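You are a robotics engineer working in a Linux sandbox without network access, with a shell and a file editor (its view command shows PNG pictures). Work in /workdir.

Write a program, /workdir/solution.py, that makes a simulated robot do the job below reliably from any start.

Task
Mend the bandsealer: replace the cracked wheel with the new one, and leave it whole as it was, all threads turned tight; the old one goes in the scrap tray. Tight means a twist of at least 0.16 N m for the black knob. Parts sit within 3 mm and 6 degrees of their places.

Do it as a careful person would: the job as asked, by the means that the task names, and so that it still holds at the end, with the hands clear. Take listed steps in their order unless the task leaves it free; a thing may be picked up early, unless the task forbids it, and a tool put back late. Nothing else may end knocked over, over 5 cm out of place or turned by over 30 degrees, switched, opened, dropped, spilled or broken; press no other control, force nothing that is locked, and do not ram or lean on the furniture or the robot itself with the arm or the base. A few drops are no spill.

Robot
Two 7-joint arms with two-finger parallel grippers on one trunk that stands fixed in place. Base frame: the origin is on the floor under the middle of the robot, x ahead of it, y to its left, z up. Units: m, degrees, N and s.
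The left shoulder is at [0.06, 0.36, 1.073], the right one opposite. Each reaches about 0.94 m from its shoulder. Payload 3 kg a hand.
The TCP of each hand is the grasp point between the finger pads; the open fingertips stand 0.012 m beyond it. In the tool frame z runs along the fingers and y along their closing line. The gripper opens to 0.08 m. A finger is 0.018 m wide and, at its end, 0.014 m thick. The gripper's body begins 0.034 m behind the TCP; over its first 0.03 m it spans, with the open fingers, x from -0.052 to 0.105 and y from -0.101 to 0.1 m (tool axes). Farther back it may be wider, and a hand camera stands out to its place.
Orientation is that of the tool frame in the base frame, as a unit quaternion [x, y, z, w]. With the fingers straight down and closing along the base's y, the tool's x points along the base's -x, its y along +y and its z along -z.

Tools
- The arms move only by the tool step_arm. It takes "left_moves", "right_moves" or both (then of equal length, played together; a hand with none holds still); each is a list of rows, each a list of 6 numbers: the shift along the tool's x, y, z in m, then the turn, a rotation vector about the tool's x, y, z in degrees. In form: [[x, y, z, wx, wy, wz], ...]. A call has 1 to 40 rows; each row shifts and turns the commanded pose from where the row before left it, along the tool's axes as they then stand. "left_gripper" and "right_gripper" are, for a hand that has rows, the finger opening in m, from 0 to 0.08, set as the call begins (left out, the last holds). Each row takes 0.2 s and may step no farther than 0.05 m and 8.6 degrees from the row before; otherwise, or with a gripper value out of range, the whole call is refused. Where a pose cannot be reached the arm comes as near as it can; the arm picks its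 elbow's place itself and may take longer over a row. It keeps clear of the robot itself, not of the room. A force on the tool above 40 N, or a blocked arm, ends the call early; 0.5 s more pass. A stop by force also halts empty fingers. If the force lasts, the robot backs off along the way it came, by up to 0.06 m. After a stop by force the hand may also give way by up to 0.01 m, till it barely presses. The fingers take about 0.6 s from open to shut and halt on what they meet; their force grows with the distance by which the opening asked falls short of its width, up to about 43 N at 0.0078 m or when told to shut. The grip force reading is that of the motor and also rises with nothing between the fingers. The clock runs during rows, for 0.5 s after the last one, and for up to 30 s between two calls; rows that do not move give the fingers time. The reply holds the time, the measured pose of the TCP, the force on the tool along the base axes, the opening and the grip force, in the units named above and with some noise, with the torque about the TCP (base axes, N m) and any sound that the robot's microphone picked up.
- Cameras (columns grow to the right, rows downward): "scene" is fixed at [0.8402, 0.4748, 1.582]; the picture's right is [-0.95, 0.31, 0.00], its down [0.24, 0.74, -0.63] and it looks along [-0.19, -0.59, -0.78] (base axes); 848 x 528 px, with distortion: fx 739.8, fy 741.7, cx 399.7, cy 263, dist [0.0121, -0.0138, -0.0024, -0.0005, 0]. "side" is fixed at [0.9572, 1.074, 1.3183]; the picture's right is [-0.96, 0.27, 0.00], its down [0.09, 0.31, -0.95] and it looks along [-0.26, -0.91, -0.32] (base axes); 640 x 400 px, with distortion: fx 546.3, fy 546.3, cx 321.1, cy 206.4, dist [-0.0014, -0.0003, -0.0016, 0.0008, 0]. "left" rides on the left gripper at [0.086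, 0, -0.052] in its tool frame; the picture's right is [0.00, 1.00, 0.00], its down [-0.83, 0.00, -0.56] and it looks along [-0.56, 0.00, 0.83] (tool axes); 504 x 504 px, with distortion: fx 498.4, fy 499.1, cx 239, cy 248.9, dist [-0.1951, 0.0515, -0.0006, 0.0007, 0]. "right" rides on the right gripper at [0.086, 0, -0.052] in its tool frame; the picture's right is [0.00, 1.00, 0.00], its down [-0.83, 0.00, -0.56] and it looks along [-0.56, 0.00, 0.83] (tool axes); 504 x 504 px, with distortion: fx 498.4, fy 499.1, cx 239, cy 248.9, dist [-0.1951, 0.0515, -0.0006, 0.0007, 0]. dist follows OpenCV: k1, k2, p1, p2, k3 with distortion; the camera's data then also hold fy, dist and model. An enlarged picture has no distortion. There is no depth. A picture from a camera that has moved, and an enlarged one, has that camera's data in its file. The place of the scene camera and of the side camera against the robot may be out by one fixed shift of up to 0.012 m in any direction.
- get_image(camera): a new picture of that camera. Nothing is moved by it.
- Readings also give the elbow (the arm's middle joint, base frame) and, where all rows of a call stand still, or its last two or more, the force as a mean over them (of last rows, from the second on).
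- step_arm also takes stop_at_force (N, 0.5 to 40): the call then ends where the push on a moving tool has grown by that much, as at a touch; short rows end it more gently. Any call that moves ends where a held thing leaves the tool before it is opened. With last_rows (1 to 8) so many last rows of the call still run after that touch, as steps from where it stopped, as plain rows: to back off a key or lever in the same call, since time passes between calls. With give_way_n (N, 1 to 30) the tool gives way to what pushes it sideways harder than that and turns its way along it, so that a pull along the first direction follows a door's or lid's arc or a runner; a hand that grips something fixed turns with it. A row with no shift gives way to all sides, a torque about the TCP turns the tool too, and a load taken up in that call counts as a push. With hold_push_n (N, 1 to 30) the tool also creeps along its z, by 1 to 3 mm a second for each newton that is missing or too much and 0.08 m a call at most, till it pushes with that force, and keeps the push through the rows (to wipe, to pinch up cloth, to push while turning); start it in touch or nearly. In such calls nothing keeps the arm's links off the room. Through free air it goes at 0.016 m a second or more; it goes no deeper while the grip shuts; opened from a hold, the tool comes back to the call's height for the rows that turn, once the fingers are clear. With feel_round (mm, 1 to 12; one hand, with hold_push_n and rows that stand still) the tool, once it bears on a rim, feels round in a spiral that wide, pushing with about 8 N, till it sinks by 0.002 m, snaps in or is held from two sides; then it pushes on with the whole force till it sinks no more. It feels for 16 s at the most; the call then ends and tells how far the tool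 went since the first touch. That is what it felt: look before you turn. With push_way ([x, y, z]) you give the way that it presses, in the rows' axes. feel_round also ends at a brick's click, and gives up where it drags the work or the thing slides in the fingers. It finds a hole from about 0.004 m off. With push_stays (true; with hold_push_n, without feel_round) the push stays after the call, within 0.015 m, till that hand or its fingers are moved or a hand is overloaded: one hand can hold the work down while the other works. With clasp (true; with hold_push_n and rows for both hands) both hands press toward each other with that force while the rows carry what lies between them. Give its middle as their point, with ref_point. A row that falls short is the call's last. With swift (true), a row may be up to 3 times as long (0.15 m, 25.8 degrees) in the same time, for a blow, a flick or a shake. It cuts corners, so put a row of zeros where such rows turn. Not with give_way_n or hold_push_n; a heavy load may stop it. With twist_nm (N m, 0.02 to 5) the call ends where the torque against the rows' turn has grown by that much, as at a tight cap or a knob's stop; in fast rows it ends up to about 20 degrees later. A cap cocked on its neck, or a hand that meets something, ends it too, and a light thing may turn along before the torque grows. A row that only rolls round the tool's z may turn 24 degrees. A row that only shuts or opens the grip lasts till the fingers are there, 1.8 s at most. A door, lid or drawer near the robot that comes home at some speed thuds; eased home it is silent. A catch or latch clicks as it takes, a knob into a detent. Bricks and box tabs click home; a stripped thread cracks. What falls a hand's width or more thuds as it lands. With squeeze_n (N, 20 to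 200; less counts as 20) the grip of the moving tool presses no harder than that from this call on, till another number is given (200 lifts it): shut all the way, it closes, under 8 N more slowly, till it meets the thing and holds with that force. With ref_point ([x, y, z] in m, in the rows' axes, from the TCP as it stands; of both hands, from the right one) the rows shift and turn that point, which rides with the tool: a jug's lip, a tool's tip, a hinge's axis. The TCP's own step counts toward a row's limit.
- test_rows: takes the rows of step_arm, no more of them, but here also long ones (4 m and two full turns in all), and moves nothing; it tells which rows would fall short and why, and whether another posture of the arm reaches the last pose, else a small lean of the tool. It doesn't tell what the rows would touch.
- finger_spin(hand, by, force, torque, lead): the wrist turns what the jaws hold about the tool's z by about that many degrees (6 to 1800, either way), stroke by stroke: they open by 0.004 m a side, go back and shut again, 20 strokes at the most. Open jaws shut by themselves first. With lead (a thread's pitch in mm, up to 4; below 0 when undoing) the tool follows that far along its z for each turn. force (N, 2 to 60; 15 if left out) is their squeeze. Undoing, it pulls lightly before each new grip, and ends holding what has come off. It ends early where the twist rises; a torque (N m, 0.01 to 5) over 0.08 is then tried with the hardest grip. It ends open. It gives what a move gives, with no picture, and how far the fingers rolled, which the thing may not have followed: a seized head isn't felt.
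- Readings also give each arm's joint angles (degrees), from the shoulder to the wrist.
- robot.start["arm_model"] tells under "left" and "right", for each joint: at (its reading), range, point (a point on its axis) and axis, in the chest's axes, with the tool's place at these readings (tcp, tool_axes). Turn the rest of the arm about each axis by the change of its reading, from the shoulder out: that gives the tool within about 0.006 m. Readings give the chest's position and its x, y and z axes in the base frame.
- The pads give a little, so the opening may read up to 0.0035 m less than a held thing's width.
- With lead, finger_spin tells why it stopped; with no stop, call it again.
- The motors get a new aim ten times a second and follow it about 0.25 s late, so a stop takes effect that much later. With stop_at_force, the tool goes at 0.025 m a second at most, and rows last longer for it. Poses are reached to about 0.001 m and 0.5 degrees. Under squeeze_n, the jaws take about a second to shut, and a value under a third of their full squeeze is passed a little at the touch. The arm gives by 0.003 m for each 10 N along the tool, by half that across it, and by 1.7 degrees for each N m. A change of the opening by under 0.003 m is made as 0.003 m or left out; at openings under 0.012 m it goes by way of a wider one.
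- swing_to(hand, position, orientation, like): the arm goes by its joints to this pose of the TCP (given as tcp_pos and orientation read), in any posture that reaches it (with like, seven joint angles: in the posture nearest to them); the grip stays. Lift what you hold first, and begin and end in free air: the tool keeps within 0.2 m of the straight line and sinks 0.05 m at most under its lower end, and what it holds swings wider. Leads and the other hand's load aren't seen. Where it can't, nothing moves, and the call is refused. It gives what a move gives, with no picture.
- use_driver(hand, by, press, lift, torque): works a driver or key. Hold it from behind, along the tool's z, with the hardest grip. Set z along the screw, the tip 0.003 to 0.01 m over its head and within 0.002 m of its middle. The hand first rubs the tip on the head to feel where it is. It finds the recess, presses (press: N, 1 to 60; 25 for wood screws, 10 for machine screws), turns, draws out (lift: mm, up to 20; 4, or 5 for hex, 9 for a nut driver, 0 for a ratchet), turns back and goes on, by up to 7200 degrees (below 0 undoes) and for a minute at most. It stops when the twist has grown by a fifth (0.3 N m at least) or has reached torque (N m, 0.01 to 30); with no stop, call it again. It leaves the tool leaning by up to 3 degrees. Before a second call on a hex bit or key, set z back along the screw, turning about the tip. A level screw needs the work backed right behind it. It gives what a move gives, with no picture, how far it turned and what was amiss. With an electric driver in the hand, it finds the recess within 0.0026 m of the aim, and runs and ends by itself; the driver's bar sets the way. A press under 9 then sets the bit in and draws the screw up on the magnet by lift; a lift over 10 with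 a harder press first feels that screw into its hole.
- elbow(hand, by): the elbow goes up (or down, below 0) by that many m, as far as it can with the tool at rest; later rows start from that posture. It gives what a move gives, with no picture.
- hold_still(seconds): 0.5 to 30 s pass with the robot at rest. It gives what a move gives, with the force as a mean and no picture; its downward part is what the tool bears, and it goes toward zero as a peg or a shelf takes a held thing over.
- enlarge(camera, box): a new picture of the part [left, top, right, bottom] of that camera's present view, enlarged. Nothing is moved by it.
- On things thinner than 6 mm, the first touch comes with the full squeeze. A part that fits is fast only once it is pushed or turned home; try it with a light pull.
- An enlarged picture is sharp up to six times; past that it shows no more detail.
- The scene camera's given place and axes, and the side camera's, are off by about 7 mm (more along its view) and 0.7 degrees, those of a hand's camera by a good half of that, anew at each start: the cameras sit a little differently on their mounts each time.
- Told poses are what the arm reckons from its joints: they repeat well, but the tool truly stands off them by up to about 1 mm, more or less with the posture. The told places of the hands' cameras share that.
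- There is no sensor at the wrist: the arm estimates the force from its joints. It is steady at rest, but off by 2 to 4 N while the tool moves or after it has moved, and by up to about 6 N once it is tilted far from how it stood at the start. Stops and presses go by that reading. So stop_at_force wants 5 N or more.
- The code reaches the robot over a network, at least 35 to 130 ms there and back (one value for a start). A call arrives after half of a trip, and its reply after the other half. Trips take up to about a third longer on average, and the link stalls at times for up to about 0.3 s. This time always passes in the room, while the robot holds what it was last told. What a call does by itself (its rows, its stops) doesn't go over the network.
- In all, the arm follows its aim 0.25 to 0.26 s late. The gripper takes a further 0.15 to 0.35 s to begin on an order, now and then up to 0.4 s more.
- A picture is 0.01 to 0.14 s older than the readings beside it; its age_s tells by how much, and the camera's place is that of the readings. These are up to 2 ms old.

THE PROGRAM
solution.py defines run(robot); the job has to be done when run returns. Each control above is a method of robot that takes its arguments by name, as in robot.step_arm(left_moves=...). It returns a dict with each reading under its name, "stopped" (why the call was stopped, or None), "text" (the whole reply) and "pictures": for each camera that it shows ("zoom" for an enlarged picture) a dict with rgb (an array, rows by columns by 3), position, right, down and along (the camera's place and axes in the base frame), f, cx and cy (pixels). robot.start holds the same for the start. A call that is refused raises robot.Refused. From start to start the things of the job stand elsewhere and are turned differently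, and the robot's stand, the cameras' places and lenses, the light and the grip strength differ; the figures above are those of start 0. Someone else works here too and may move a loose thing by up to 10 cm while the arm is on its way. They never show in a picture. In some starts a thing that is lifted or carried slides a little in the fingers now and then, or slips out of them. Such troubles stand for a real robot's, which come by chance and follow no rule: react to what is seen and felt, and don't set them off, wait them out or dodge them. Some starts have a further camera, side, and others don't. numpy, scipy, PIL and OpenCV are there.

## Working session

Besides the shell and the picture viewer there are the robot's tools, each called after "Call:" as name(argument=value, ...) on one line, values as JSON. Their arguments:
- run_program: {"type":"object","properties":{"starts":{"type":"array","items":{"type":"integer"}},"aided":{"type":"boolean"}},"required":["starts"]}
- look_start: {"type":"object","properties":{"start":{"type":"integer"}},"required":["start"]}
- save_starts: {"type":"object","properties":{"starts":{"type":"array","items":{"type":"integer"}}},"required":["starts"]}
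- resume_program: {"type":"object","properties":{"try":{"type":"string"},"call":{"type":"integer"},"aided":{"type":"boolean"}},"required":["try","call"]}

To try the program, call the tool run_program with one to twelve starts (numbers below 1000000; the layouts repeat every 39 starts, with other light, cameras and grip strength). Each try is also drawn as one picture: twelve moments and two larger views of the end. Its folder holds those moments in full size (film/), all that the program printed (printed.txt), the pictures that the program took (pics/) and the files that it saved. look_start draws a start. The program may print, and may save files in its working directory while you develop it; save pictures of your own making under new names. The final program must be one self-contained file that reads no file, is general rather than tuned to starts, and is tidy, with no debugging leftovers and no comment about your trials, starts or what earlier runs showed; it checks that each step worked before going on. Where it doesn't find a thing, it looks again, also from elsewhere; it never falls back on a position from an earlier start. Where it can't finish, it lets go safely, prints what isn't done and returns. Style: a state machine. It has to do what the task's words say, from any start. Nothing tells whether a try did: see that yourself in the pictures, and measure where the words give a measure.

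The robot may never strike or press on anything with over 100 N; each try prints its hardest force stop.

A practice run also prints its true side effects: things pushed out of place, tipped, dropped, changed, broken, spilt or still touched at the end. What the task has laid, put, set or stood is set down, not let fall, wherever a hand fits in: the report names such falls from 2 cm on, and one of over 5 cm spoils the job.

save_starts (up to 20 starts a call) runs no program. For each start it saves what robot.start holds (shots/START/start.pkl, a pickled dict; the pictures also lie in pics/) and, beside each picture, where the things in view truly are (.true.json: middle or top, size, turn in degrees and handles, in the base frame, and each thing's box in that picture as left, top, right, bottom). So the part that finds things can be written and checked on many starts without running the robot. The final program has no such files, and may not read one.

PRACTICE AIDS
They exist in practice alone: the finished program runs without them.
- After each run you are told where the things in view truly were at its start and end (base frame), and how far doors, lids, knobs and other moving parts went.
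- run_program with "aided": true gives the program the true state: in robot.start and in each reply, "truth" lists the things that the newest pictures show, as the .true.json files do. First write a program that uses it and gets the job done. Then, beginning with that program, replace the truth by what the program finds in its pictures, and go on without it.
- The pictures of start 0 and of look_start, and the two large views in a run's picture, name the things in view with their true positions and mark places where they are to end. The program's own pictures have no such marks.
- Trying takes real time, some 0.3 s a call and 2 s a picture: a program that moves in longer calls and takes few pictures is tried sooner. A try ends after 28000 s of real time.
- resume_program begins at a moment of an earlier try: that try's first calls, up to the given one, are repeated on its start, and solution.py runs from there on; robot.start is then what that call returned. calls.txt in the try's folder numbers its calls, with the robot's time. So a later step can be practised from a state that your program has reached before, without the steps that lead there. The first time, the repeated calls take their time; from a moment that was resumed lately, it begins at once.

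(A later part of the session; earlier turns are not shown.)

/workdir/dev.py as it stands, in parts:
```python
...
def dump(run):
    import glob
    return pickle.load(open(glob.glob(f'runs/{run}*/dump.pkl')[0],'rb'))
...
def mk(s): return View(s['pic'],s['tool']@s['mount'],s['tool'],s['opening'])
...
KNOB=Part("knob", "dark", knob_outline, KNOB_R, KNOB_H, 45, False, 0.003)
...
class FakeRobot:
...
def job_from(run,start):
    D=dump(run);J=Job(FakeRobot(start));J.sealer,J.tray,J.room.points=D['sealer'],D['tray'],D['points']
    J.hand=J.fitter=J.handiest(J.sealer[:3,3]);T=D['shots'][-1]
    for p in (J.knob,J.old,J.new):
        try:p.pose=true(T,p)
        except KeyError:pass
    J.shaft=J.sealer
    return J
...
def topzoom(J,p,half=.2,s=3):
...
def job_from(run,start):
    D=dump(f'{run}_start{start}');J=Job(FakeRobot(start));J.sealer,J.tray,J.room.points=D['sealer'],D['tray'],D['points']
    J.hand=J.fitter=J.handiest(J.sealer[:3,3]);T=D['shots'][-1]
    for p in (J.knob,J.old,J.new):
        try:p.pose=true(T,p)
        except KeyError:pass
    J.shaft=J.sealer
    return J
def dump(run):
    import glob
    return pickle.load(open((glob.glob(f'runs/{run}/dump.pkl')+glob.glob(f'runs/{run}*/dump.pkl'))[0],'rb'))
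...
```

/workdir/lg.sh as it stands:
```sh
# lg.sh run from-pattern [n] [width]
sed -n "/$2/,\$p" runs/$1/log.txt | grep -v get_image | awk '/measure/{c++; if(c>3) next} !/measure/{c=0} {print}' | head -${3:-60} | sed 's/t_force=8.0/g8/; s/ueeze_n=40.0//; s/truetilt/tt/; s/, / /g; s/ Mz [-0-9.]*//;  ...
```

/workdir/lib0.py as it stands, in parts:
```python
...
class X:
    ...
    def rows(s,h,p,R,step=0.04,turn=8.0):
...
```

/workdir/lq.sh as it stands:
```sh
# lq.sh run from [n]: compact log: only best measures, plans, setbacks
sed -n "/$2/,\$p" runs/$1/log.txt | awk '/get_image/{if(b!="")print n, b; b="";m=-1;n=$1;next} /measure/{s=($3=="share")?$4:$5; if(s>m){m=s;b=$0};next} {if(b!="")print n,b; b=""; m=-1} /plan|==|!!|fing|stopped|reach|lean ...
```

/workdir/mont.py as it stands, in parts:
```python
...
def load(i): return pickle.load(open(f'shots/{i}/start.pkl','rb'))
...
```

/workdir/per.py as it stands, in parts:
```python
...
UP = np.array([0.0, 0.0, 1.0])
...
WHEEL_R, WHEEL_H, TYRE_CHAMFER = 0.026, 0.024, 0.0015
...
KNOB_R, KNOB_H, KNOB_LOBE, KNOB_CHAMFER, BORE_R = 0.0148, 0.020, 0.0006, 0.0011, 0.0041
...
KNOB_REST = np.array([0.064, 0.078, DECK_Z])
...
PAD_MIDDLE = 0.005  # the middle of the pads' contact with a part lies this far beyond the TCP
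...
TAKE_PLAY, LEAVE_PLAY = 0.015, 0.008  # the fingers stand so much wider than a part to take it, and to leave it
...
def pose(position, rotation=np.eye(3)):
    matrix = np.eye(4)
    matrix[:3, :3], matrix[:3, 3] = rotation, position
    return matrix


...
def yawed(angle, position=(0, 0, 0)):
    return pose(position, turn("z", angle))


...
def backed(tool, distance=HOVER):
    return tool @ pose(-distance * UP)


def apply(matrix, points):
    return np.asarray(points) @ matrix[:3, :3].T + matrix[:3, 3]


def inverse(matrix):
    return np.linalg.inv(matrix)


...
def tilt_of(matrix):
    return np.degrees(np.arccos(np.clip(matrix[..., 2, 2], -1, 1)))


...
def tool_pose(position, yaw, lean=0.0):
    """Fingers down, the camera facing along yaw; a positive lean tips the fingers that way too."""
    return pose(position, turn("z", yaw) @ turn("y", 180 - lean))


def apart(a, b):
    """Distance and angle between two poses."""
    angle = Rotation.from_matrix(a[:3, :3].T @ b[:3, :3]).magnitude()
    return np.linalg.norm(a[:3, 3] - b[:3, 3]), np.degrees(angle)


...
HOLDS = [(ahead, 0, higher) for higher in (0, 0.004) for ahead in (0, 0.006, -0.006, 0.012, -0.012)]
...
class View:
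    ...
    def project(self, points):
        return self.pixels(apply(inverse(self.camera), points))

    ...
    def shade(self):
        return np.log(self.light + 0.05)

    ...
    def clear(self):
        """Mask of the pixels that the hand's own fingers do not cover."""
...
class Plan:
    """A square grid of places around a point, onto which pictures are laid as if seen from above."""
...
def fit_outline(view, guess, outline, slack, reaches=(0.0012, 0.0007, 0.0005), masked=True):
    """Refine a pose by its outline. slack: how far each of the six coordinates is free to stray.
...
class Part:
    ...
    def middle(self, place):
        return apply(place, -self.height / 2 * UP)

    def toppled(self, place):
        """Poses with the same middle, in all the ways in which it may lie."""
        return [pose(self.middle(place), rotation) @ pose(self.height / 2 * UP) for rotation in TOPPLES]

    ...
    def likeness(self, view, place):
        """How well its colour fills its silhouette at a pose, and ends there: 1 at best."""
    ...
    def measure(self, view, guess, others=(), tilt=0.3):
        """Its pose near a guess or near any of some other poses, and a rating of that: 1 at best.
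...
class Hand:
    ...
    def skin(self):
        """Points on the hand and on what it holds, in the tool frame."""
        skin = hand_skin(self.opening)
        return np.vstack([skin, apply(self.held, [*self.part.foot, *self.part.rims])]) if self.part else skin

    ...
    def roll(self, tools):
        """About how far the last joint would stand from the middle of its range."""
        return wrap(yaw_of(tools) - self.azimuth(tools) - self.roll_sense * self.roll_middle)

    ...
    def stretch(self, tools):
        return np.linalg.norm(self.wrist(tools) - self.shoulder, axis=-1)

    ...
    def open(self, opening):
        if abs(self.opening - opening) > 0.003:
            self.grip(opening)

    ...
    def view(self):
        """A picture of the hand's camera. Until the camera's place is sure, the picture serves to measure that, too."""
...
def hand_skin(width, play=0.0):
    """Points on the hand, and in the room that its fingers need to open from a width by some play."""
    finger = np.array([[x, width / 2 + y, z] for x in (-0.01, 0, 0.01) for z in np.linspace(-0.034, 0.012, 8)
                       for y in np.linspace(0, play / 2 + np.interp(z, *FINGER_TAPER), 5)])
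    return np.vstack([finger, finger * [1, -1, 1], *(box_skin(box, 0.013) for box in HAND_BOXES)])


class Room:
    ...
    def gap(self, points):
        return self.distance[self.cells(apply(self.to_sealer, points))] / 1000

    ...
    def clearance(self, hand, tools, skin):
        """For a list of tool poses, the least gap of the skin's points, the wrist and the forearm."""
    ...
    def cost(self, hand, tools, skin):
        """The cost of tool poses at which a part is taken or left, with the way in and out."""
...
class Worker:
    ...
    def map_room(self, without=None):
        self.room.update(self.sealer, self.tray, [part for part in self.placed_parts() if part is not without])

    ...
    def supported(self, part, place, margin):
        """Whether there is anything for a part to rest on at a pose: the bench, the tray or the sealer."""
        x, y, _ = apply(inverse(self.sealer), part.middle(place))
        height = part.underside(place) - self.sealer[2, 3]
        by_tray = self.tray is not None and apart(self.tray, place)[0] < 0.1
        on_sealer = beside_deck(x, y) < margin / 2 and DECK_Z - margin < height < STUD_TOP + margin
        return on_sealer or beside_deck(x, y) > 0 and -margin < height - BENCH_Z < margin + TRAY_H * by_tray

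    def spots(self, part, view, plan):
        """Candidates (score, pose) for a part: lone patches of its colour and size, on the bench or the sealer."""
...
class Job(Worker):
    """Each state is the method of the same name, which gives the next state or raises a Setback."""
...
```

View /workdir/v/a.jpg

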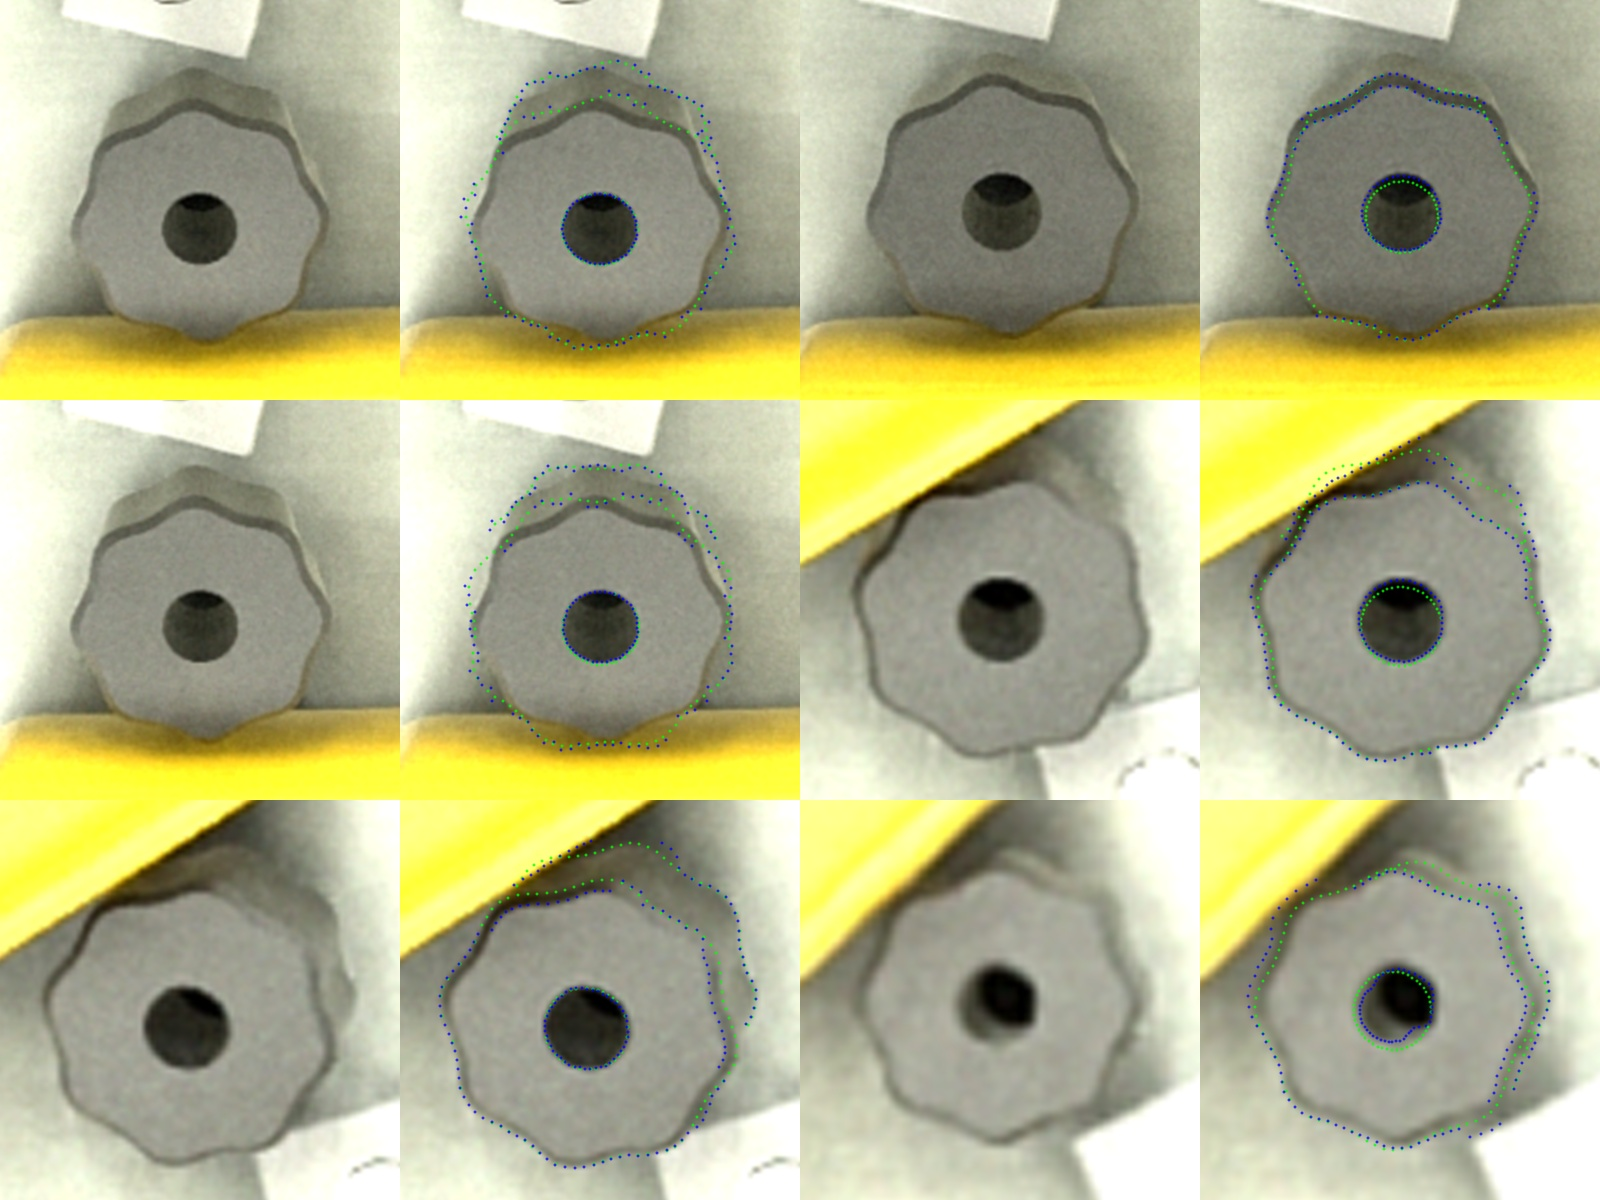

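```bash
cd /workdir; export OMP_NUM_THREADS=1; cp per.py per_a.py; cat > t53.py <<'E'
from dev import *
import glob,sys
K=KNOB
def feats(view,place):
    inside=np.zeros(view.clear.shape,np.uint8)
    cv2.fillConvexPoly(inside,cv2.convexHull(np.rint(view.project(apply(place,K.rims))).astype(np.int32)),1)
    w=K.radius*view.focal[0]/apart(view.camera,place)[0]
    d=lambda s:cv2.getStructuringElement(cv2.MORPH_ELLIPSE,(2*round(s*w)+1,)*2)
    a,b=cv2.dilate(inside,d(.25)),cv2.dilate(inside,d(.6))
    bands=[(inside>cv2.erode(inside,d(.25))),a>inside,b>a]
    return [float(view.shade[x&view.clear].mean()) if (x&view.clear).any() else np.nan for x in bands]
def cases():
    for f in sorted(glob.glob('runs/02[5-9]_*/dump.pkl')+glob.glob('runs/01[4-9]_*/dump.pkl')+glob.glob('runs/02[0-2]_*/dump.pkl')):
        D=pickle.load(open(f,'rb'));k=0
        for s in D['shots']:
            if s['held'] is not None or 'black knob' not in s['truth'] or D['sealer'] is None: continue
            t=s['truth']['black knob'];c=np.array(t['centre'])
            loose=np.linalg.norm(apply(inverse(D['sealer']),c)[:2]-KNOB_REST[:2])>.012 and np.linalg.norm(c[:2]-D['sealer'][:2,3])>.01
            if (loose and s.get('state') in('PARK_KNOB','START_KNOB') and k<9): k+=1;yield f[5:17],s['n'],mk(s),D,c,t['tilt']
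            elif s is D['shots'][0] or s is D['shots'][5]: yield f[5:17],s['n'],mk(s),D,c,t['tilt']
out=[]
J=Job(FakeRobot(0))
for i,(name,n,v,D,c,tilt) in enumerate(cases()):
    if i%2!=int(sys.argv[1]): continue
    J.sealer,J.tray=D['sealer'],D['tray']
    ray=v.camera[:3,2];p=v.camera[:3,3]+ray*(0.75-v.camera[2,3])/ray[2]
    sp=[pl for _,pl in J.spots(K,v,Plan(p,.3))]
    fits=[K.measure(v,g) for g in sp[:6]]+[K.measure(v,g,K.toppled(g)) for g in sp[:2]]
    for f,r in fits:
        if not J.supported(K,f,.015): continue
        lik=K.likeness(v,f);sh=fit_outline(v,f,K.outline,[.003]*3+[.3,.3,7])[1]
        out.append((name,n,np.linalg.norm(K.middle(f)-c),apart(v.camera,f)[0],r,sh,lik,tilt_of(f),tilt,*feats(v,f)))
    if i%20<2: pickle.dump(out,open(f'/tmp/k{sys.argv[1]}.pkl','wb'))
pickle.dump(out,open(f'/tmp/k{sys.argv[1]}.pkl','wb'));print('done',len(out))
E
nohup python3 t53.py 0 > /tmp/k0.log 2>&1 &
nohup python3 t53.py 1 > /tmp/k1.log 2>&1 &
sleep 20; cat /tmp/k0.log
```

```text
(no output)
```

Call:
run_program(starts=[400,401,402,403,404,405,406,407,408,409,410,411], aided=true)

```text
start 400: the program ran to its end; ended at 635 s after 188 calls; force stops 0; side effects: none; picture: runs/034_start400/film.png
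truly, at the start (base frame, m): new wheel middle [0.942, 0.271, 0.752], turned -172.0 degrees; black knob middle [0.658, 0.063, 0.846], turned -135.0 degrees; cracked wheel middle [0.658, 0.063, 0.824], turned -135.0 degrees; band scrap top [0.598, -0.185, 0.744], turned -136.0 degrees; scrap tray middle [0.598, -0.185, 0.755], turned -136.0 degrees; band sealer leaflet middle [0.954, -0.153, 0.873], turned -127.0 degrees
truly, at the end (base frame, m): new wheel middle [0.658, 0.063, 0.824], turned -135.0 degrees; black knob middle [0.658, 0.063, 0.846], turned -138.0 degrees; cracked wheel middle [0.597, -0.186, 0.756], turned 75.0 degrees; band scrap top [0.598, -0.185, 0.744], turned -136.0 degrees
The new wheel is on, the knob is tight, and the cracked wheel lies in the scrap tray.
{} END

start 401: the program ran to its end; ended at 590 s after 168 calls; force stops 0; side effects: none; picture: runs/034_start401/film.png
truly, at the start (base frame, m): new wheel middle [0.885, 0.278, 0.752], turned 20.0 degrees; black knob middle [0.623, 0.169, 0.846], turned -135.0 degrees; cracked wheel middle [0.623, 0.169, 0.824], turned -135.0 degrees; band scrap top [0.53, -0.024, 0.744], turned -141.0 degrees; scrap tray middle [0.53, -0.024, 0.755], turned -141.0 degrees
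truly, at the end (base frame, m): new wheel middle [0.623, 0.169, 0.824], turned -46.0 degrees; black knob middle [0.623, 0.169, 0.846], turned -38.0 degrees; cracked wheel middle [0.532, -0.025, 0.756], turned 128.0 degrees; band scrap top [0.53, -0.024, 0.744], turned -141.0 degrees
The new wheel is on, the knob is tight, and the cracked wheel lies in the scrap tray.
{} END

start 402: the program ran to its end; ended at 680 s after 214 calls; force stops 0; side effects: none; picture: runs/034_start402/film.png
truly, at the start (base frame, m): new wheel middle [0.8, 0.19, 0.752], turned 44.0 degrees; black knob middle [0.588, 0.134, 0.846], turned -135.0 degrees; cracked wheel middle [0.588, 0.134, 0.824], turned -135.0 degrees; band scrap top [0.481, -0.067, 0.744], turned -127.0 degrees; scrap tray middle [0.481, -0.067, 0.755], turned -127.0 degrees; band sealer leaflet middle [0.796, -0.09, 0.873], turned -135.0 degrees
truly, at the end (base frame, m): new wheel middle [0.588, 0.134, 0.824], turned -135.0 degrees; black knob middle [0.588, 0.134, 0.846], turned 47.0 degrees; cracked wheel middle [0.48, -0.064, 0.756], turned 144.0 degrees; band scrap top [0.482, -0.067, 0.744], turned -127.0 degrees
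Could not put the new wheel on the shaft: the new wheel does not go down over the shaft.
The new wheel is on, the knob is tight, and the cracked wheel lies in the scrap tray.
{'FIT_NEW': 2} END

start 403: the program ran to its end; ended at 700 s after 233 calls; force stops 0; side effects: none; picture: runs/034_start403/film.png
truly, at the start (base frame, m): new wheel middle [0.805, 0.312, 0.752], turned -116.0 degrees; black knob middle [0.588, 0.204, 0.846], turned -135.0 degrees; cracked wheel middle [0.588, 0.204, 0.824], turned -135.0 degrees; band scrap top [0.53, 0.017, 0.744], turned -134.0 degrees; scrap tray middle [0.53, 0.017, 0.755], turned -134.0 degrees
truly, at the end (base frame, m): new wheel middle [0.587, 0.204, 0.824], turned 45.0 degrees; black knob middle [0.588, 0.204, 0.846], turned -77.0 degrees; cracked wheel middle [0.529, 0.018, 0.756], turned -96.0 degrees; band scrap top [0.53, 0.017, 0.744], turned -134.0 degrees
Could not put the new wheel on the shaft: the new wheel slipped out of the fingers.
The new wheel is on, the knob is tight, and the cracked wheel lies in the scrap tray.
{'FIT_NEW': 2} END

start 404: the program ran to its end; ended at 615 s after 174 calls; force stops 0; side effects: none; picture: runs/034_start404/film.png
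truly, at the start (base frame, m): new wheel middle [0.667, 0.163, 0.752], turned -74.0 degrees; black knob middle [0.658, 0.063, 0.846], turned -135.0 degrees; cracked wheel middle [0.658, 0.063, 0.824], turned -135.0 degrees; band scrap top [0.552, -0.116, 0.744], turned -105.0 degrees; scrap tray middle [0.552, -0.116, 0.755], turned -105.0 degrees
truly, at the end (base frame, m): new wheel middle [0.659, 0.063, 0.824], turned -44.0 degrees; black knob middle [0.658, 0.063, 0.846], turned -45.0 degrees; cracked wheel middle [0.554, -0.116, 0.756], turned 175.0 degrees; band scrap top [0.552, -0.116, 0.744], turned -105.0 degrees
The new wheel is on, the knob is tight, and the cracked wheel lies in the scrap tray.
{} END

start 405: the program ran to its end; ended at 596 s after 169 calls; force stops 0; side effects: none; picture: runs/034_start405/film.png
truly, at the start (base frame, m): new wheel middle [0.792, 0.251, 0.752], turned -76.0 degrees; black knob middle [0.552, 0.24, 0.846], turned -135.0 degrees; cracked wheel middle [0.552, 0.24, 0.824], turned -135.0 degrees; band scrap top [0.554, 0.016, 0.744], turned -99.0 degrees; scrap tray middle [0.554, 0.016, 0.755], turned -99.0 degrees; band sealer leaflet middle [0.773, -0.076, 0.873], turned -136.0 degrees
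truly, at the end (base frame, m): new wheel middle [0.552, 0.24, 0.824], turned -45.0 degrees; black knob middle [0.552, 0.24, 0.846], turned -59.0 degrees; cracked wheel middle [0.555, 0.017, 0.756], turned 171.0 degrees; band scrap top [0.554, 0.016, 0.744], turned -99.0 degrees
The new wheel is on, the knob is tight, and the cracked wheel lies in the scrap tray.
{} END

start 406: the program ran to its end; ended at 610 s after 171 calls; force stops 0; side effects: none; picture: runs/034_start406/film.png
truly, at the start (base frame, m): new wheel middle [0.791, 0.314, 0.752], turned 71.0 degrees; black knob middle [0.588, 0.204, 0.846], turned -135.0 degrees; cracked wheel middle [0.588, 0.204, 0.824], turned -135.0 degrees; band scrap top [0.52, 0.014, 0.744], turned -119.0 degrees; band sealer leaflet middle [0.793, -0.067, 0.873], turned -137.0 degrees; scrap tray middle [0.52, 0.014, 0.755], turned -119.0 degrees
truly, at the end (base frame, m): new wheel middle [0.588, 0.205, 0.824], turned -135.0 degrees; black knob middle [0.588, 0.204, 0.846], turned -22.0 degrees; cracked wheel middle [0.52, 0.016, 0.756], turned -90.0 degrees; band scrap top [0.52, 0.013, 0.744], turned -119.0 degrees
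The new wheel is on, the knob is tight, and the cracked wheel lies in the scrap tray.
{} END

start 407: the program ran to its end; ended at 754 s after 272 calls; force stops 0; side effects: none; picture: runs/034_start407/film.png
truly, at the start (base frame, m): new wheel middle [0.806, 0.232, 0.752], turned 142.0 degrees; black knob middle [0.588, 0.205, 0.846], turned -135.0 degrees; cracked wheel middle [0.588, 0.205, 0.824], turned -135.0 degrees; band scrap top [0.495, 0.02, 0.744], turned -109.0 degrees; scrap tray middle [0.495, 0.02, 0.755], turned -109.0 degrees; band sealer leaflet middle [0.875, 0.05, 0.873], turned -134.0 degrees
truly, at the end (base frame, m): new wheel middle [0.588, 0.205, 0.824], turned 135.0 degrees; black knob middle [0.588, 0.205, 0.846], turned -113.0 degrees; cracked wheel middle [0.487, 0.008, 0.756], turned 91.0 degrees; band scrap top [0.49, 0.009, 0.744], turned -110.0 degrees
Could not put the cracked wheel in the scrap tray: the cracked wheel slipped out of the fingers.
Could not put the cracked wheel in the scrap tray: the cracked wheel slipped out of the fingers.
The new wheel is on, the knob is tight, and the cracked wheel lies in the scrap tray.
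{'SCRAP_OLD': 3} END

start 408: the program ran to its end; ended at 591 s after 164 calls; force stops 0; side effects: none; picture: runs/034_start408/film.png
truly, at the start (base frame, m): new wheel middle [0.782, 0.296, 0.752], turned -126.0 degrees; black knob middle [0.552, 0.24, 0.846], turned -135.0 degrees; cracked wheel middle [0.552, 0.24, 0.824], turned -135.0 degrees; band scrap top [0.478, 0.077, 0.744], turned -129.0 degrees; scrap tray middle [0.478, 0.077, 0.755], turned -129.0 degrees; band sealer leaflet middle [0.862, 0.105, 0.873], turned -141.0 degrees
truly, at the end (base frame, m): new wheel middle [0.552, 0.24, 0.824], turned 136.0 degrees; black knob middle [0.552, 0.24, 0.846], turned -117.0 degrees; cracked wheel middle [0.478, 0.074, 0.756], turned -99.0 degrees; band scrap top [0.478, 0.077, 0.744], turned -129.0 degrees
The new wheel is on, the knob is tight, and the cracked wheel lies in the scrap tray.
{} END

start 409: the program ran to its end; ended at 583 s after 166 calls; force stops 0; side effects: none; picture: runs/034_start409/film.png
truly, at the start (base frame, m): new wheel middle [0.663, -0.505, 0.752], turned -82.0 degrees; black knob middle [0.61, -0.321, 0.846], turned 180.0 degrees; cracked wheel middle [0.61, -0.321, 0.824], turned 180.0 degrees; band scrap top [0.398, -0.447, 0.744], turned -172.0 degrees; scrap tray middle [0.398, -0.447, 0.755], turned -172.0 degrees; band sealer leaflet middle [0.6, -0.715, 0.873], turned 178.0 degrees
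truly, at the end (base frame, m): new wheel middle [0.61, -0.321, 0.824], turned 90.0 degrees; black knob middle [0.61, -0.321, 0.846], turned 45.0 degrees; cracked wheel middle [0.395, -0.451, 0.756], turned -81.0 degrees; band scrap top [0.398, -0.447, 0.744], turned -172.0 degrees; scrap tray middle [0.398, -0.447, 0.755], turned -172.0 degrees
The new wheel is on, the knob is tight, and the cracked wheel lies in the scrap tray.
{} END

start 410: the program ran to its end; ended at 497 s after 216 calls; force stops 0; side effects: none; picture: runs/034_start410/film.png
truly, at the start (base frame, m): new wheel middle [0.817, 0.096, 0.752], turned -97.0 degrees; black knob middle [0.721, -0.19, 0.846], turned -90.0 degrees; cracked wheel middle [0.721, -0.19, 0.824], turned -90.0 degrees; band scrap top [0.799, -0.39, 0.744], turned -69.0 degrees; scrap tray middle [0.799, -0.39, 0.755], turned -69.0 degrees
truly, at the end (base frame, m): new wheel middle [0.889, 0.026, 0.752], turned -96.0 degrees; black knob middle [0.799, -0.255, 0.816], turned 3.0 degrees; cracked wheel middle [0.802, -0.392, 0.756], turned -39.0 degrees; band scrap top [0.799, -0.39, 0.744], turned -69.0 degrees
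Could not put the new wheel on the shaft: the new wheel cannot be reached.
Could not put the new wheel on the shaft: the new wheel cannot be reached.
Could not put the new wheel on the shaft: the new wheel cannot be reached.
Could not put the new wheel on the shaft: the new wheel cannot be reached.
Could not put the new wheel on the shaft: the new wheel cannot be reached.
Not done: put the new wheel on the shaft; start the knob on its thread; turn the knob tight; check the work.
{'FIT_NEW': 6} END

start 411: the program ran to its end; ended at 708 s after 212 calls; force stops 0; side effects: none; picture: runs/034_start411/film.png
truly, at the start (base frame, m): new wheel middle [0.834, -0.367, 0.752], turned -75.0 degrees; black knob middle [0.56, -0.171, 0.846], turned 180.0 degrees; cracked wheel middle [0.56, -0.171, 0.824], turned -180.0 degrees; band scrap top [0.368, -0.24, 0.744], turned 160.0 degrees; band sealer leaflet middle [0.517, -0.536, 0.873], turned -173.0 degrees; scrap tray middle [0.368, -0.24, 0.755], turned 160.0 degrees
truly, at the end (base frame, m): new wheel middle [0.56, -0.171, 0.824], turned -180.0 degrees; black knob middle [0.56, -0.171, 0.846], turned -47.0 degrees; cracked wheel middle [0.374, -0.241, 0.756], turned -121.0 degrees; band scrap top [0.368, -0.239, 0.744], turned 160.0 degrees; band sealer leaflet middle [0.517, -0.536, 0.873], turned -173.0 degrees
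Could not pull the cracked wheel off: the cracked wheel slipped out of the fingers.
The new wheel is on, the knob is tight, and the cracked wheel lies in the scrap tray.
{'PULL_OLD': 2} END
```

```bash
cd /workdir; export OMP_NUM_THREADS=1; cat /tmp/k0.log /tmp/k1.log; sh lq.sh 034_start410 "== fit_new" 14; sh lq.sh 034_start402 "== fit_new" 14 260; cat > t54.py <<'E'
from dev import *
J=job_from('034',410);D=dump('034_start410')
J.knob.pose=J.sealer@pose(KNOB_REST+KNOB_H*UP)
f=J.new.pose;print(f[:3,3]*1000);J.map_room(without=J.new);skin=hand_skin(2*WHEEL_R,TAKE_PLAY)
L=np.arange(0,91,5)
for h in J.hands:
  for hold in (HOLDS[0],HOLDS[3],HOLDS[4],HOLDS[8],HOLDS[9]):
   for sg in (1,-1):
    tools=np.array([pose(f[:3,3]-.002*UP)@yawed(y)@backed(tool_pose(hold-PAD_MIDDLE*UP,0,sg*l),PAD_MIDDLE) for l in L for y in np.arange(0,360,5)]).reshape(len(L),-1,4,4)
    st=h.stretch(tools);k=st.argmin(1);best=tools[np.arange(len(L)),k]
    print(h.name,hold,sg,' '.join('%d:%.3f/%d/%d'%(l,s,g*1000,abs(r)) for l,s,g,r in zip(L,st.min(1),J.room.clearance(h,best,skin),h.roll(best)) if l in(20,30,40,50,60,70)))
s=[s for s in D['shots'] if s['state']=='FIT_NEW'][4]
cv2.imwrite('v/a.jpg',np.hstack([s['pic']['rgb'][...,::-1],cv2.resize(topzoom(J,f[:3,3],.25,2),(504,504))]))
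E
python3 t54.py
```

```text
== fit_new cpu 30
   plan new wheel left yaw(sealer) 104 lean 20 off [-2.0 -1.0 -2.0] gap 17 strain 0.4 [-0.16 -0.1 -0.072]
   fit finger_outline share 0.77 at [564.2 50.3 1143.5 99.3 118.0 36.1]
   fit finger_outline share 0.93 at [708.9 68.5 831.5 84.5 107.4 55.2]
112  new wheel share 0.99 d 0.18 tilt 0.5 err [-8.6 8.4 -0.5] yaw 0.6 tt 0
117  new wheel share 1.00 d 0.54 tilt 0.1 err [3.1 -1.1 -6.8] yaw 0.8 tt 0
123  new wheel share 1.00 d 0.33 tilt 0.4 err [1.5 -0.4 -2.4] yaw -0.5 tt 0
!! setback the new wheel cannot be reached
== recover cpu 50
== fit_new cpu 50
137  new wheel share 1.00 d 0.55 tilt 0.2 err [3.6 -1.2 -7.3] yaw -1.3 tt 0
143  new wheel share 1.00 d 0.33 tilt 0.5 err [1.9 -0.6 -2.5] yaw -0.7 tt 0
!! setback the new wheel cannot be reached
== recover cpu 62
== fit_new cpu 33
   plan new wheel left yaw(sealer) -31 lean 5 off [0.0 -0.0 -2.0] gap 16 strain 1.6 None
104  new wheel share 0.97 d 0.14 tilt 0.7 err [-0.7 0.2 0.1] yaw -0.2 tt 0
107  new wheel share 0.88 d 0.10 tilt 0.6 err [-1.0 -0.1 0.1] yaw -0.2 tt 0
108 step l 1 gripper=0.0  t 356.2 [0.7998 0.1899 0.7618] yaw -166.1 lean 4.8 w 0.0513 E [0.378 0.3051 1.1211]  
113  new wheel share 0.81 d 0.10 tilt 0.8 err [-0.2 -1.0 0.0] yaw -0.4 tt 0
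116 step l 17 g8 t 371.3 [0.5869 0.1345 0.8382] yaw -75.3 lean 5.0 w 0.0513 E [0.247 0.274 1.326] STOP 16 (left hand): touch
117 118 step l 2 _push_n=12 l_round=3 ush_way=[0.08675697683026132 0.0012344122937060983 0.9962287403992932] t 378.4 [0.5869 0.1342 0.8376] yaw -75.6 lean 5.0 w 0.0513 E [0.2491 0.275 1.3249] STOP 2 (left hand): it sank and bears again or is held from two side
119  new wheel share 0.72 d 0.10 tilt 1.7 err [-0.1 -0.5 0.9] yaw -0.4 tt 1
!! setback the new wheel does not go down over the shaft
== recover cpu 39
121  new wheel share 0.81 d 0.10 tilt 1.6 err [-0.4 -0.5 0.7] yaw -0.3 tt 1
125  knob share 0.00 d 0.17 tilt 0.0 err [49.3 -81.0 0.8] yaw 0.4 tt 0
127  knob share 0.66 d 0.37 tilt 0.3 err [-0.3 -3.0 0.8] yaw 0.4 tt 0
[889.  26. 764.]
left (0, 0, 0) 1 20:0.753/0/46 30:0.733/0/46 40:0.721/0/46 50:0.718/0/57 60:0.718/0/67 70:0.718/-47/21
left (0, 0, 0) -1 20:0.753/0/133 30:0.733/0/133 40:0.721/0/133 50:0.718/0/122 60:0.718/0/112 70:0.718/-47/158
left (0.012, 0, 0) 1 20:0.765/0/46 30:0.745/0/46 40:0.733/0/46 50:0.730/0/32 60:0.729/-31/22 70:0.729/-5/71
left (0.012, 0, 0) -1 20:0.741/0/133 30:0.721/0/133 40:0.710/0/133 50:0.707/0/143 60:0.708/0/112 70:0.708/-47/158
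left (-0.012, 0, 0) 1 20:0.741/0/46 30:0.721/0/46 40:0.710/0/46 50:0.707/0/36 60:0.708/0/67 70:0.708/-47/21
left (-0.012, 0, 0) -1 20:0.765/0/133 30:0.745/0/133 40:0.733/0/133 50:0.730/0/147 60:0.729/-31/157 70:0.729/-5/108
left (0.012, 0, 0.004) 1 20:0.764/0/46 30:0.744/0/46 40:0.732/0/46 50:0.728/0/32 60:0.728/-31/22 70:0.728/-5/71
left (0.012, 0, 0.004) -1 20:0.740/0/133 30:0.721/0/133 40:0.709/0/133 50:0.706/0/127 60:0.707/0/112 70:0.707/-35/158
left (-0.012, 0, 0.004) 1 20:0.740/0/46 30:0.721/0/46 40:0.709/0/46 50:0.706/0/52 60:0.707/0/67 70:0.707/-35/21
left (-0.012, 0, 0.004) -1 20:0.764/0/133 30:0.744/0/133 40:0.732/0/133 50:0.728/0/147 60:0.728/-31/157 70:0.728/-5/108
right (0, 0, 0) 1 20:0.773/0/44 30:0.753/0/44 40:0.741/-35/44 50:0.738/-53/55 60:0.738/-53/24 70:0.738/-51/70
right (0, 0, 0) -1 20:0.773/19/135 30:0.753/10/135 40:0.741/-35/135 50:0.738/-53/124 60:0.738/-53/155 70:0.738/-51/109
right (0.012, 0, 0) 1 20:0.785/0/44 30:0.765/0/44 40:0.753/-47/44 50:0.749/-53/59 60:0.748/-53/69 70:0.748/-56/20
right (0.012, 0, 0) -1 20:0.761/14/135 30:0.741/8/135 40:0.730/-25/135 50:0.727/-53/140 60:0.727/-53/155 70:0.728/-47/109
right (-0.012, 0, 0) 1 20:0.761/0/44 30:0.741/0/44 40:0.730/-25/44 50:0.727/-53/39 60:0.727/-53/24 70:0.728/-47/70
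right (-0.012, 0, 0) -1 20:0.785/24/135 30:0.765/10/135 40:0.753/-47/135 50:0.749/-53/120 60:0.748/-53/110 70:0.748/-56/159
right (0.012, 0, 0.004) 1 20:0.784/0/44 30:0.764/0/44 40:0.752/-35/44 50:0.748/-53/35 60:0.747/-53/69 70:0.747/-53/20
right (0.012, 0, 0.004) -1 20:0.761/14/135 30:0.741/8/135 40:0.728/-13/135 50:0.725/-53/140 60:0.726/-49/155 70:0.726/-39/109
right (-0.012, 0, 0.004) 1 20:0.761/0/44 30:0.741/0/44 40:0.728/-13/44 50:0.725/-53/39 60:0.726/-49/24 70:0.726/-39/70
right (-0.012, 0, 0.004) -1 20:0.784/31/135 30:0.764/19/135 40:0.752/-35/135 50:0.748/-53/144 60:0.747/-53/110 70:0.747/-53/159
```

View /workdir/v/a.jpg

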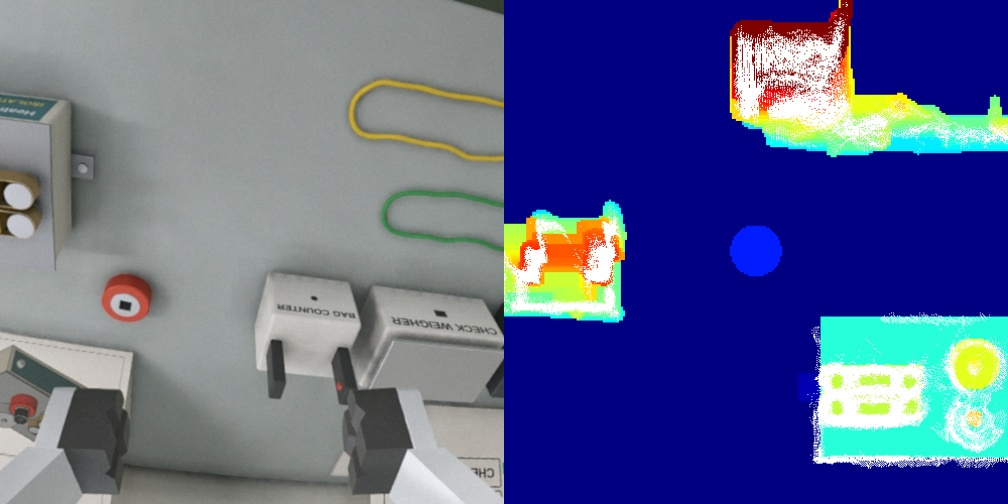

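```bash
cd /workdir; export OMP_NUM_THREADS=1; cat > t55.py <<'E'
from dev import *
J=job_from('034',410);J.knob.pose=J.sealer@pose(KNOB_REST+KNOB_H*UP)
f=J.new.pose;skin=hand_skin(2*WHEEL_R,TAKE_PLAY);h=J.hands[0]
for m in (2,0):
  J.room.margin=m;J.map_room(without=J.new)
  for ahead in (0.012,0.018,0.024):
   for sg in (1,-1):
    for l in (30,35,40,45,50):
      ys=np.arange(0,360,5)
      tools=np.array([pose(f[:3,3]-.002*UP)@yawed(y)@backed(tool_pose(np.array([-sg*ahead,0,0])-PAD_MIDDLE*UP,0,sg*l),PAD_MIDDLE) for y in ys])
      ok=h.stretch(tools)<.714
      if not ok.any(): continue
      g=J.room.clearance(h,tools[ok],skin);t=tools[ok][g.argmax()]
      P=apply(t,skin);gg=J.room.gap(P);bad=skin[gg==0]
      print(m,ahead,sg*l,ys[ok][[0,-1]],'best yaw',ys[ok][g.argmax()],'gap %.0f'%(g.max()*1000),len(bad),(bad.mean(0)*1000).round() if len(bad) else '',(P[gg==0].mean(0)*1000).round() if len(bad) else '', 'cost %.1f'%J.room.cost(h,tools[ok],skin).min())
E
python3 t55.py; sh lg.sh 034_start402 "== fit_new" 26 200 | tail -14; cat /tmp/k?.log
```

```text
2 0.012 40 [320 355] best yaw 320 gap 0 26 [ 70.  32. -66.] [824. 122. 767.] cost inf
2 0.012 45 [  0 355] best yaw 0 gap 0 59 [ 71. -36. -64.] [779. -10. 756.] cost inf
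2 0.012 50 [  0 355] best yaw 0 gap 0 84 [ 67. -37. -66.] [779. -11. 751.] cost inf
2 0.012 -40 [140 175] best yaw 140 gap 0 10 [-17. -82. -90.] [876. 145. 819.] cost inf
2 0.012 -45 [135 180] best yaw 135 gap 0 16 [ -22. -100.  -94.] [891. 165. 811.] cost inf
2 0.012 -50 [130 185] best yaw 130 gap 0 18 [-21. -97. -99.] [895. 169. 807.] cost inf
2 0.018 35 [320 355] best yaw 320 gap 0 14 [ 46.  59. -76.] [849. 137. 797.] cost inf
2 0.018 40 [  0 355] best yaw 0 gap 0 42 [ 55. -54. -59.] [787. -28. 771.] cost inf
2 0.018 45 [  0 355] best yaw 0 gap 0 68 [ 64. -43. -61.] [779. -17. 759.] cost inf
2 0.018 50 [  0 355] best yaw 0 gap 0 95 [ 62. -43. -66.] [777. -17. 755.] cost inf
2 0.018 -35 [140 175] best yaw 140 gap 0 10 [-20. -82. -87.] [876. 145. 821.] cost inf
2 0.018 -40 [135 185] best yaw 135 gap 0 15 [ -23. -100.  -94.] [889. 166. 818.] cost inf
2 0.018 -45 [130 190] best yaw 130 gap 0 20 [-22. -97. -96.] [896. 168. 812.] cost inf
2 0.018 -50 [125 190] best yaw 130 gap 0 25 [-19. -95. -98.] [892. 170. 808.] cost inf
2 0.024 30 [325 355] best yaw 325 gap 0 6 [ 11.  34. -75.] [849.  96. 820.] cost inf
2 0.024 35 [  0 355] best yaw 0 gap 0 29 [ 37. -73. -54.] [800. -47. 784.] cost inf
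2 0.024 40 [  0 355] best yaw 0 gap 0 57 [ 46. -62. -58.] [789. -36. 775.] cost inf
2 0.024 45 [  0 355] best yaw 0 gap 0 86 [ 54. -52. -62.] [779. -26. 766.] cost inf
2 0.024 50 [  0 355] best yaw 0 gap 0 113 [ 53. -50. -65.] [778. -24. 761.] cost inf
2 0.024 -30 [145 175] best yaw 145 gap 0 6 [-11. -34. -75.] [849.  96. 820.] cost inf
2 0.024 -35 [135 185] best yaw 135 gap 0 16 [-24. -99. -91.] [889. 166. 821.] cost inf
2 0.024 -40 [130 190] best yaw 130 gap 0 20 [-24. -95. -94.] [894. 169. 818.] cost inf
2 0.024 -45 [125 190] best yaw 130 gap 0 24 [-22. -96. -93.] [893. 171. 810.] cost inf
2 0.024 -50 [120 195] best yaw 130 gap 0 34 [-19. -93. -93.] [889. 171. 806.] cost inf
0 0.012 40 [320 355] best yaw 320 gap 0 23 [ 77.  22. -62.] [816. 117. 759.] cost inf
0 0.012 45 [  0 355] best yaw 0 gap 0 59 [ 71. -36. -64.] [779. -10. 756.] cost inf
0 0.012 50 [  0 355] best yaw 0 gap 0 84 [ 67. -37. -66.] [779. -11. 751.] cost inf
0 0.012 -40 [140 175] best yaw 140 gap 0 7 [-18. -74. -87.] [871. 137. 816.] cost inf
0 0.012 -45 [135 180] best yaw 135 gap 0 10 [ -25. -100.  -98.] [888. 169. 812.] cost inf
0 0.012 -50 [130 185] best yaw 130 gap 0 15 [ -23.  -97. -100.] [895. 170. 807.] cost inf
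0 0.018 35 [320 355] best yaw 320 gap 0 10 [ 54.  41. -71.] [835. 126. 788.] cost inf
0 0.018 40 [  0 355] best yaw 0 gap 0 42 [ 55. -54. -59.] [787. -28. 771.] cost inf
0 0.018 45 [  0 355] best yaw 0 gap 0 68 [ 64. -43. -61.] [779. -17. 759.] cost inf
0 0.018 50 [  0 355] best yaw 0 gap 0 95 [ 62. -43. -66.] [777. -17. 755.] cost inf
0 0.018 -35 [140 175] best yaw 140 gap 0 6 [-16. -69. -85.] [870. 132. 822.] cost inf
0 0.018 -40 [135 185] best yaw 135 gap 0 10 [ -25. -102.  -92.] [891. 168. 815.] cost inf
0 0.018 -45 [130 190] best yaw 130 gap 0 14 [ -24.  -97. -100.] [893. 172. 814.] cost inf
0 0.018 -50 [125 190] best yaw 130 gap 0 21 [-20. -97. -97.] [893. 172. 807.] cost inf
0 0.024 30 [325 355] best yaw 325 gap 0 2 [ -16. -103.  -34.] [806. -42. 799.] cost inf
0 0.024 35 [  0 355] best yaw 0 gap 0 29 [ 37. -73. -54.] [800. -47. 784.] cost inf
0 0.024 40 [  0 355] best yaw 0 gap 0 57 [ 46. -62. -58.] [789. -36. 775.] cost inf
0 0.024 45 [  0 355] best yaw 0 gap 0 86 [ 54. -52. -62.] [779. -26. 766.] cost inf
0 0.024 50 [  0 355] best yaw 0 gap 0 113 [ 53. -50. -65.] [778. -24. 761.] cost inf
0 0.024 -30 [145 175] best yaw 145 gap 0 2 [ 16. 103. -34.] [806. -42. 799.] cost inf
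0 0.024 -35 [135 185] best yaw 135 gap 0 9 [ -25. -103.  -89.] [892. 169. 819.] cost inf
0 0.024 -40 [130 190] best yaw 130 gap 0 14 [-25. -99. -94.] [897. 171. 817.] cost inf
0 0.024 -45 [125 190] best yaw 130 gap 0 20 [-22. -97. -96.] [892. 173. 812.] cost inf
0 0.024 -50 [120 195] best yaw 130 gap 0 26 [-18. -95. -98.] [888. 175. 809.] cost inf
109 step l 4 t_force=25.0 t 357.5 [0.7997 0.1894 0.7738] yaw -166.0 lean 4.8 F [-1.2 -0.5 -1.1] w 0.0513 E [0.377 0.306 1.1289]  
110 step l 5 t 360.2 [0.7996 0.1899 0.8794] yaw -166.1 lean 5.0 F [0.2 0.9 -0.2] w 0.0513 E [0.3619 0.3069 1.1861]  
111 step l 9 t 362.5 [0.6414 0.1486 0.8814] yaw -97.6 lean 5.0 F [1.0 1.1 -0.1] w 0.0513 E [0.261 0.292 1.321]  
112 step l 4 t 363.9 [0.5886 0.1338 0.8828] yaw -74.6 lean 4.7 F [0.3 0.1 0.1] w 0.0513 E [0.2261 0.2859 1.344]  
   measure new wheel share 0.81 d 0.10 moved [-0.2 -0.2 -0.1 -0.2 -0.5 0.3] tilt 0.8 err [-0.2 -1.0 0.0] yaw -0.4 tt 0
114 step l 4 g8 t 365.9 [0.5875 0.1343 0.8745] yaw -74.7 lean 4.8 F [0.1 1.8 1.2] w 0.0513 E [0.2302 0.285 1.342]  
115 step l 6 g8 t 367.6 [0.5874 0.1344 0.862] yaw -74.7 lean 4.8 F [-0.8 0.7 -0.2] w 0.0513 E [0.236 0.282 1.3369]  
116 step l 17 g8 t 371.3 [0.5869 0.1345 0.8382] yaw -75.3 lean 5.0 F [0.7 -0.8 0.9] w 0.0513 E [0.247 0.274 1.326] STOP 16 (left hand): touch
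   measure new wheel share 0.72 d 0.10 moved [0.1 0.0 -0.0 -0.2 -0.6 -0.0] tilt 0.6 err [-0.9 -0.2 0.4] yaw -0.1 tt 0
118 step l 2 _push_n=12 l_round=3 ush_way=[0.08675697683026132 0.0012344122937060983 0.9962287403992932] t 378.4 [0.5869 0.1342 0.8376] yaw -75.6 lean 5.0 F [-0.3 -0.6 3.0] w 0.0513 E [0.2491 0.275 1.
   measure new wheel share 0.72 d 0.10 moved [0.0 -0.0 0.0 -0.2 -0.7 -0.1] tilt 1.7 err [-0.1 -0.5 0.9] yaw -0.4 tt 1
!! setback the new wheel does not go down over the shaft
== recover cpu 39
120 step l 10 t_force=25.0 t 381.7 [0.5875 0.1342 0.8764] yaw -75.5 lean 5.0 F [-0.5 0.7 -1.2] w 0.0513 E [0.2301 0.284 1.3409]  
```

```bash
cd /workdir; export OMP_NUM_THREADS=1; cat > t56.py <<'E'
from dev import *
import glob
N=0;rows=[]
for f in sorted(glob.glob('runs/0[123]*/dump.pkl')):
    D=pickle.load(open(f,'rb'));S=[s for s in D['shots'] if 'new wheel' in s['truth']]
    if not S or 'state' not in S[0]: continue
    N+=1;p0=np.array(S[0]['truth']['new wheel']['centre'])
    for s in S:
        if s['held'] is not None and s['state']=='FIT_NEW': break
        p=np.array(s['truth']['new wheel']['centre'])
        if np.linalg.norm(p-p0)>.02 and p[2]<.76:
            d=lambda q:min(np.linalg.norm(q-[.06,y,1.073]) for y in(.36,-.36))
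            rows.append((int(f.split('start')[1].split('/')[0])%39,f[5:17],s['state'],p0[:2],(p-p0)[:2]*100,np.linalg.norm(p-p0)*100,d(p0),d(p)));break
print(N,len(rows))
for r in sorted(rows,key=lambda r:-r[6])[:26]: print(r[0],r[1],r[2][:4],r[4].round(1),'%.1f %.3f %.3f'%r[5:])
print(sorted(round(r[5],1) for r in rows))
E
python3 t56.py; cat /tmp/k?.log
```

```text
Traceback (most recent call last):
  File "/workdir/t56.py", line 9, in <module>
    if s['held'] is not None and s['state']=='FIT_NEW': break
       ~^^^^^^^^
KeyError: 'held'
```

```bash
cd /workdir; export OMP_NUM_THREADS=1; sed -i "s/if not S or 'state' not in S\[0\]/if not S or 'state' not in S[0] or 'held' not in S[0]/" t56.py; python3 t56.py; cat /tmp/k?.log; ps aux | grep t53 | head -3
```

```text
170 25
10 023_start205 FIT_ [-2.6 -6.2] 6.7 0.943 0.927
26 024_start221 FIT_ [-7.3  4.7] 8.7 0.926 0.854
26 024_start260 FIT_ [-5.8  0.8] 5.9 0.926 0.872
7 018_start7/d RECO [-19.4  12.8] 23.2 0.917 0.724
7 027_start241 FIT_ [-4.2 -1.7] 4.5 0.917 0.882
11 027_start245 FIT_ [ 9.7 -1.8] 9.9 0.889 0.981
20 017_start20/ FIT_ [-0.6  2. ] 2.1 0.864 0.852
20 033_start332 FIT_ [ 5.6 -4. ] 6.9 0.864 0.925
20 034_start410 FIT_ [ 4.3 -4.2] 6.0 0.864 0.915
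35 025_start230 FIT_ [ 3.5 -5.2] 6.3 0.856 0.892
35 027_start230 FIT_ [20.3 -5. ] 20.9 0.856 1.050
17 020_start17/ FIT_ [7.  1.6] 7.2 0.822 0.884
2 025_start236 FIT_ [-3.4  0.9] 3.5 0.819 0.788
2 027_start236 FIT_ [-5.2 -2.8] 5.9 0.819 0.773
34 016_start34/ FIT_ [-2.8  6. ] 6.6 0.813 0.776
34 017_start34/ FIT_ [1.  7.1] 7.2 0.813 0.809
13 022_start208 FIT_ [ 1.2 -3.7] 3.9 0.813 0.827
13 034_start403 FIT_ [-0.3 -8.5] 8.5 0.813 0.819
4 026_start238 SURV [ 3.6 -0.2] 3.6 0.806 0.840
16 027_start250 RECO [-27.5  -5.4] 28.0 0.800 0.567
38 016_start38/ FIT_ [-1.4 -7.5] 7.6 0.796 0.793
18 019_start18/ FIT_ [ 5.2 -0.3] 5.2 0.793 0.841
1 018_start1/d FIT_ [ 5.9 -2.2] 6.3 0.723 0.778
19 023_start214 FIT_ [7.1 0.9] 7.2 0.698 0.759
19 033_start331 FIT_ [-4.9  3.9] 6.3 0.698 0.649
[np.float64(2.1), np.float64(3.5), np.float64(3.6), np.float64(3.9), np.float64(4.5), np.float64(5.2), np.float64(5.9), np.float64(5.9), np.float64(6.0), np.float64(6.3), np.float64(6.3), np.float64(6.3), np.float64(6.6), np.float64(6.7), np.float64(6.9), np.float64(7.2), np.float64(7.2), np.float64(7.2), np.float64(7.6), np.float64(8.5), np.float64(8.7), np.float64(9.9), np.float64(20.9), np.float64(23.2), np.float64(28.0)]
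agent    30986  0.0  0.0   4320  2636 ?        S    23:52   0:00 grep t53
```

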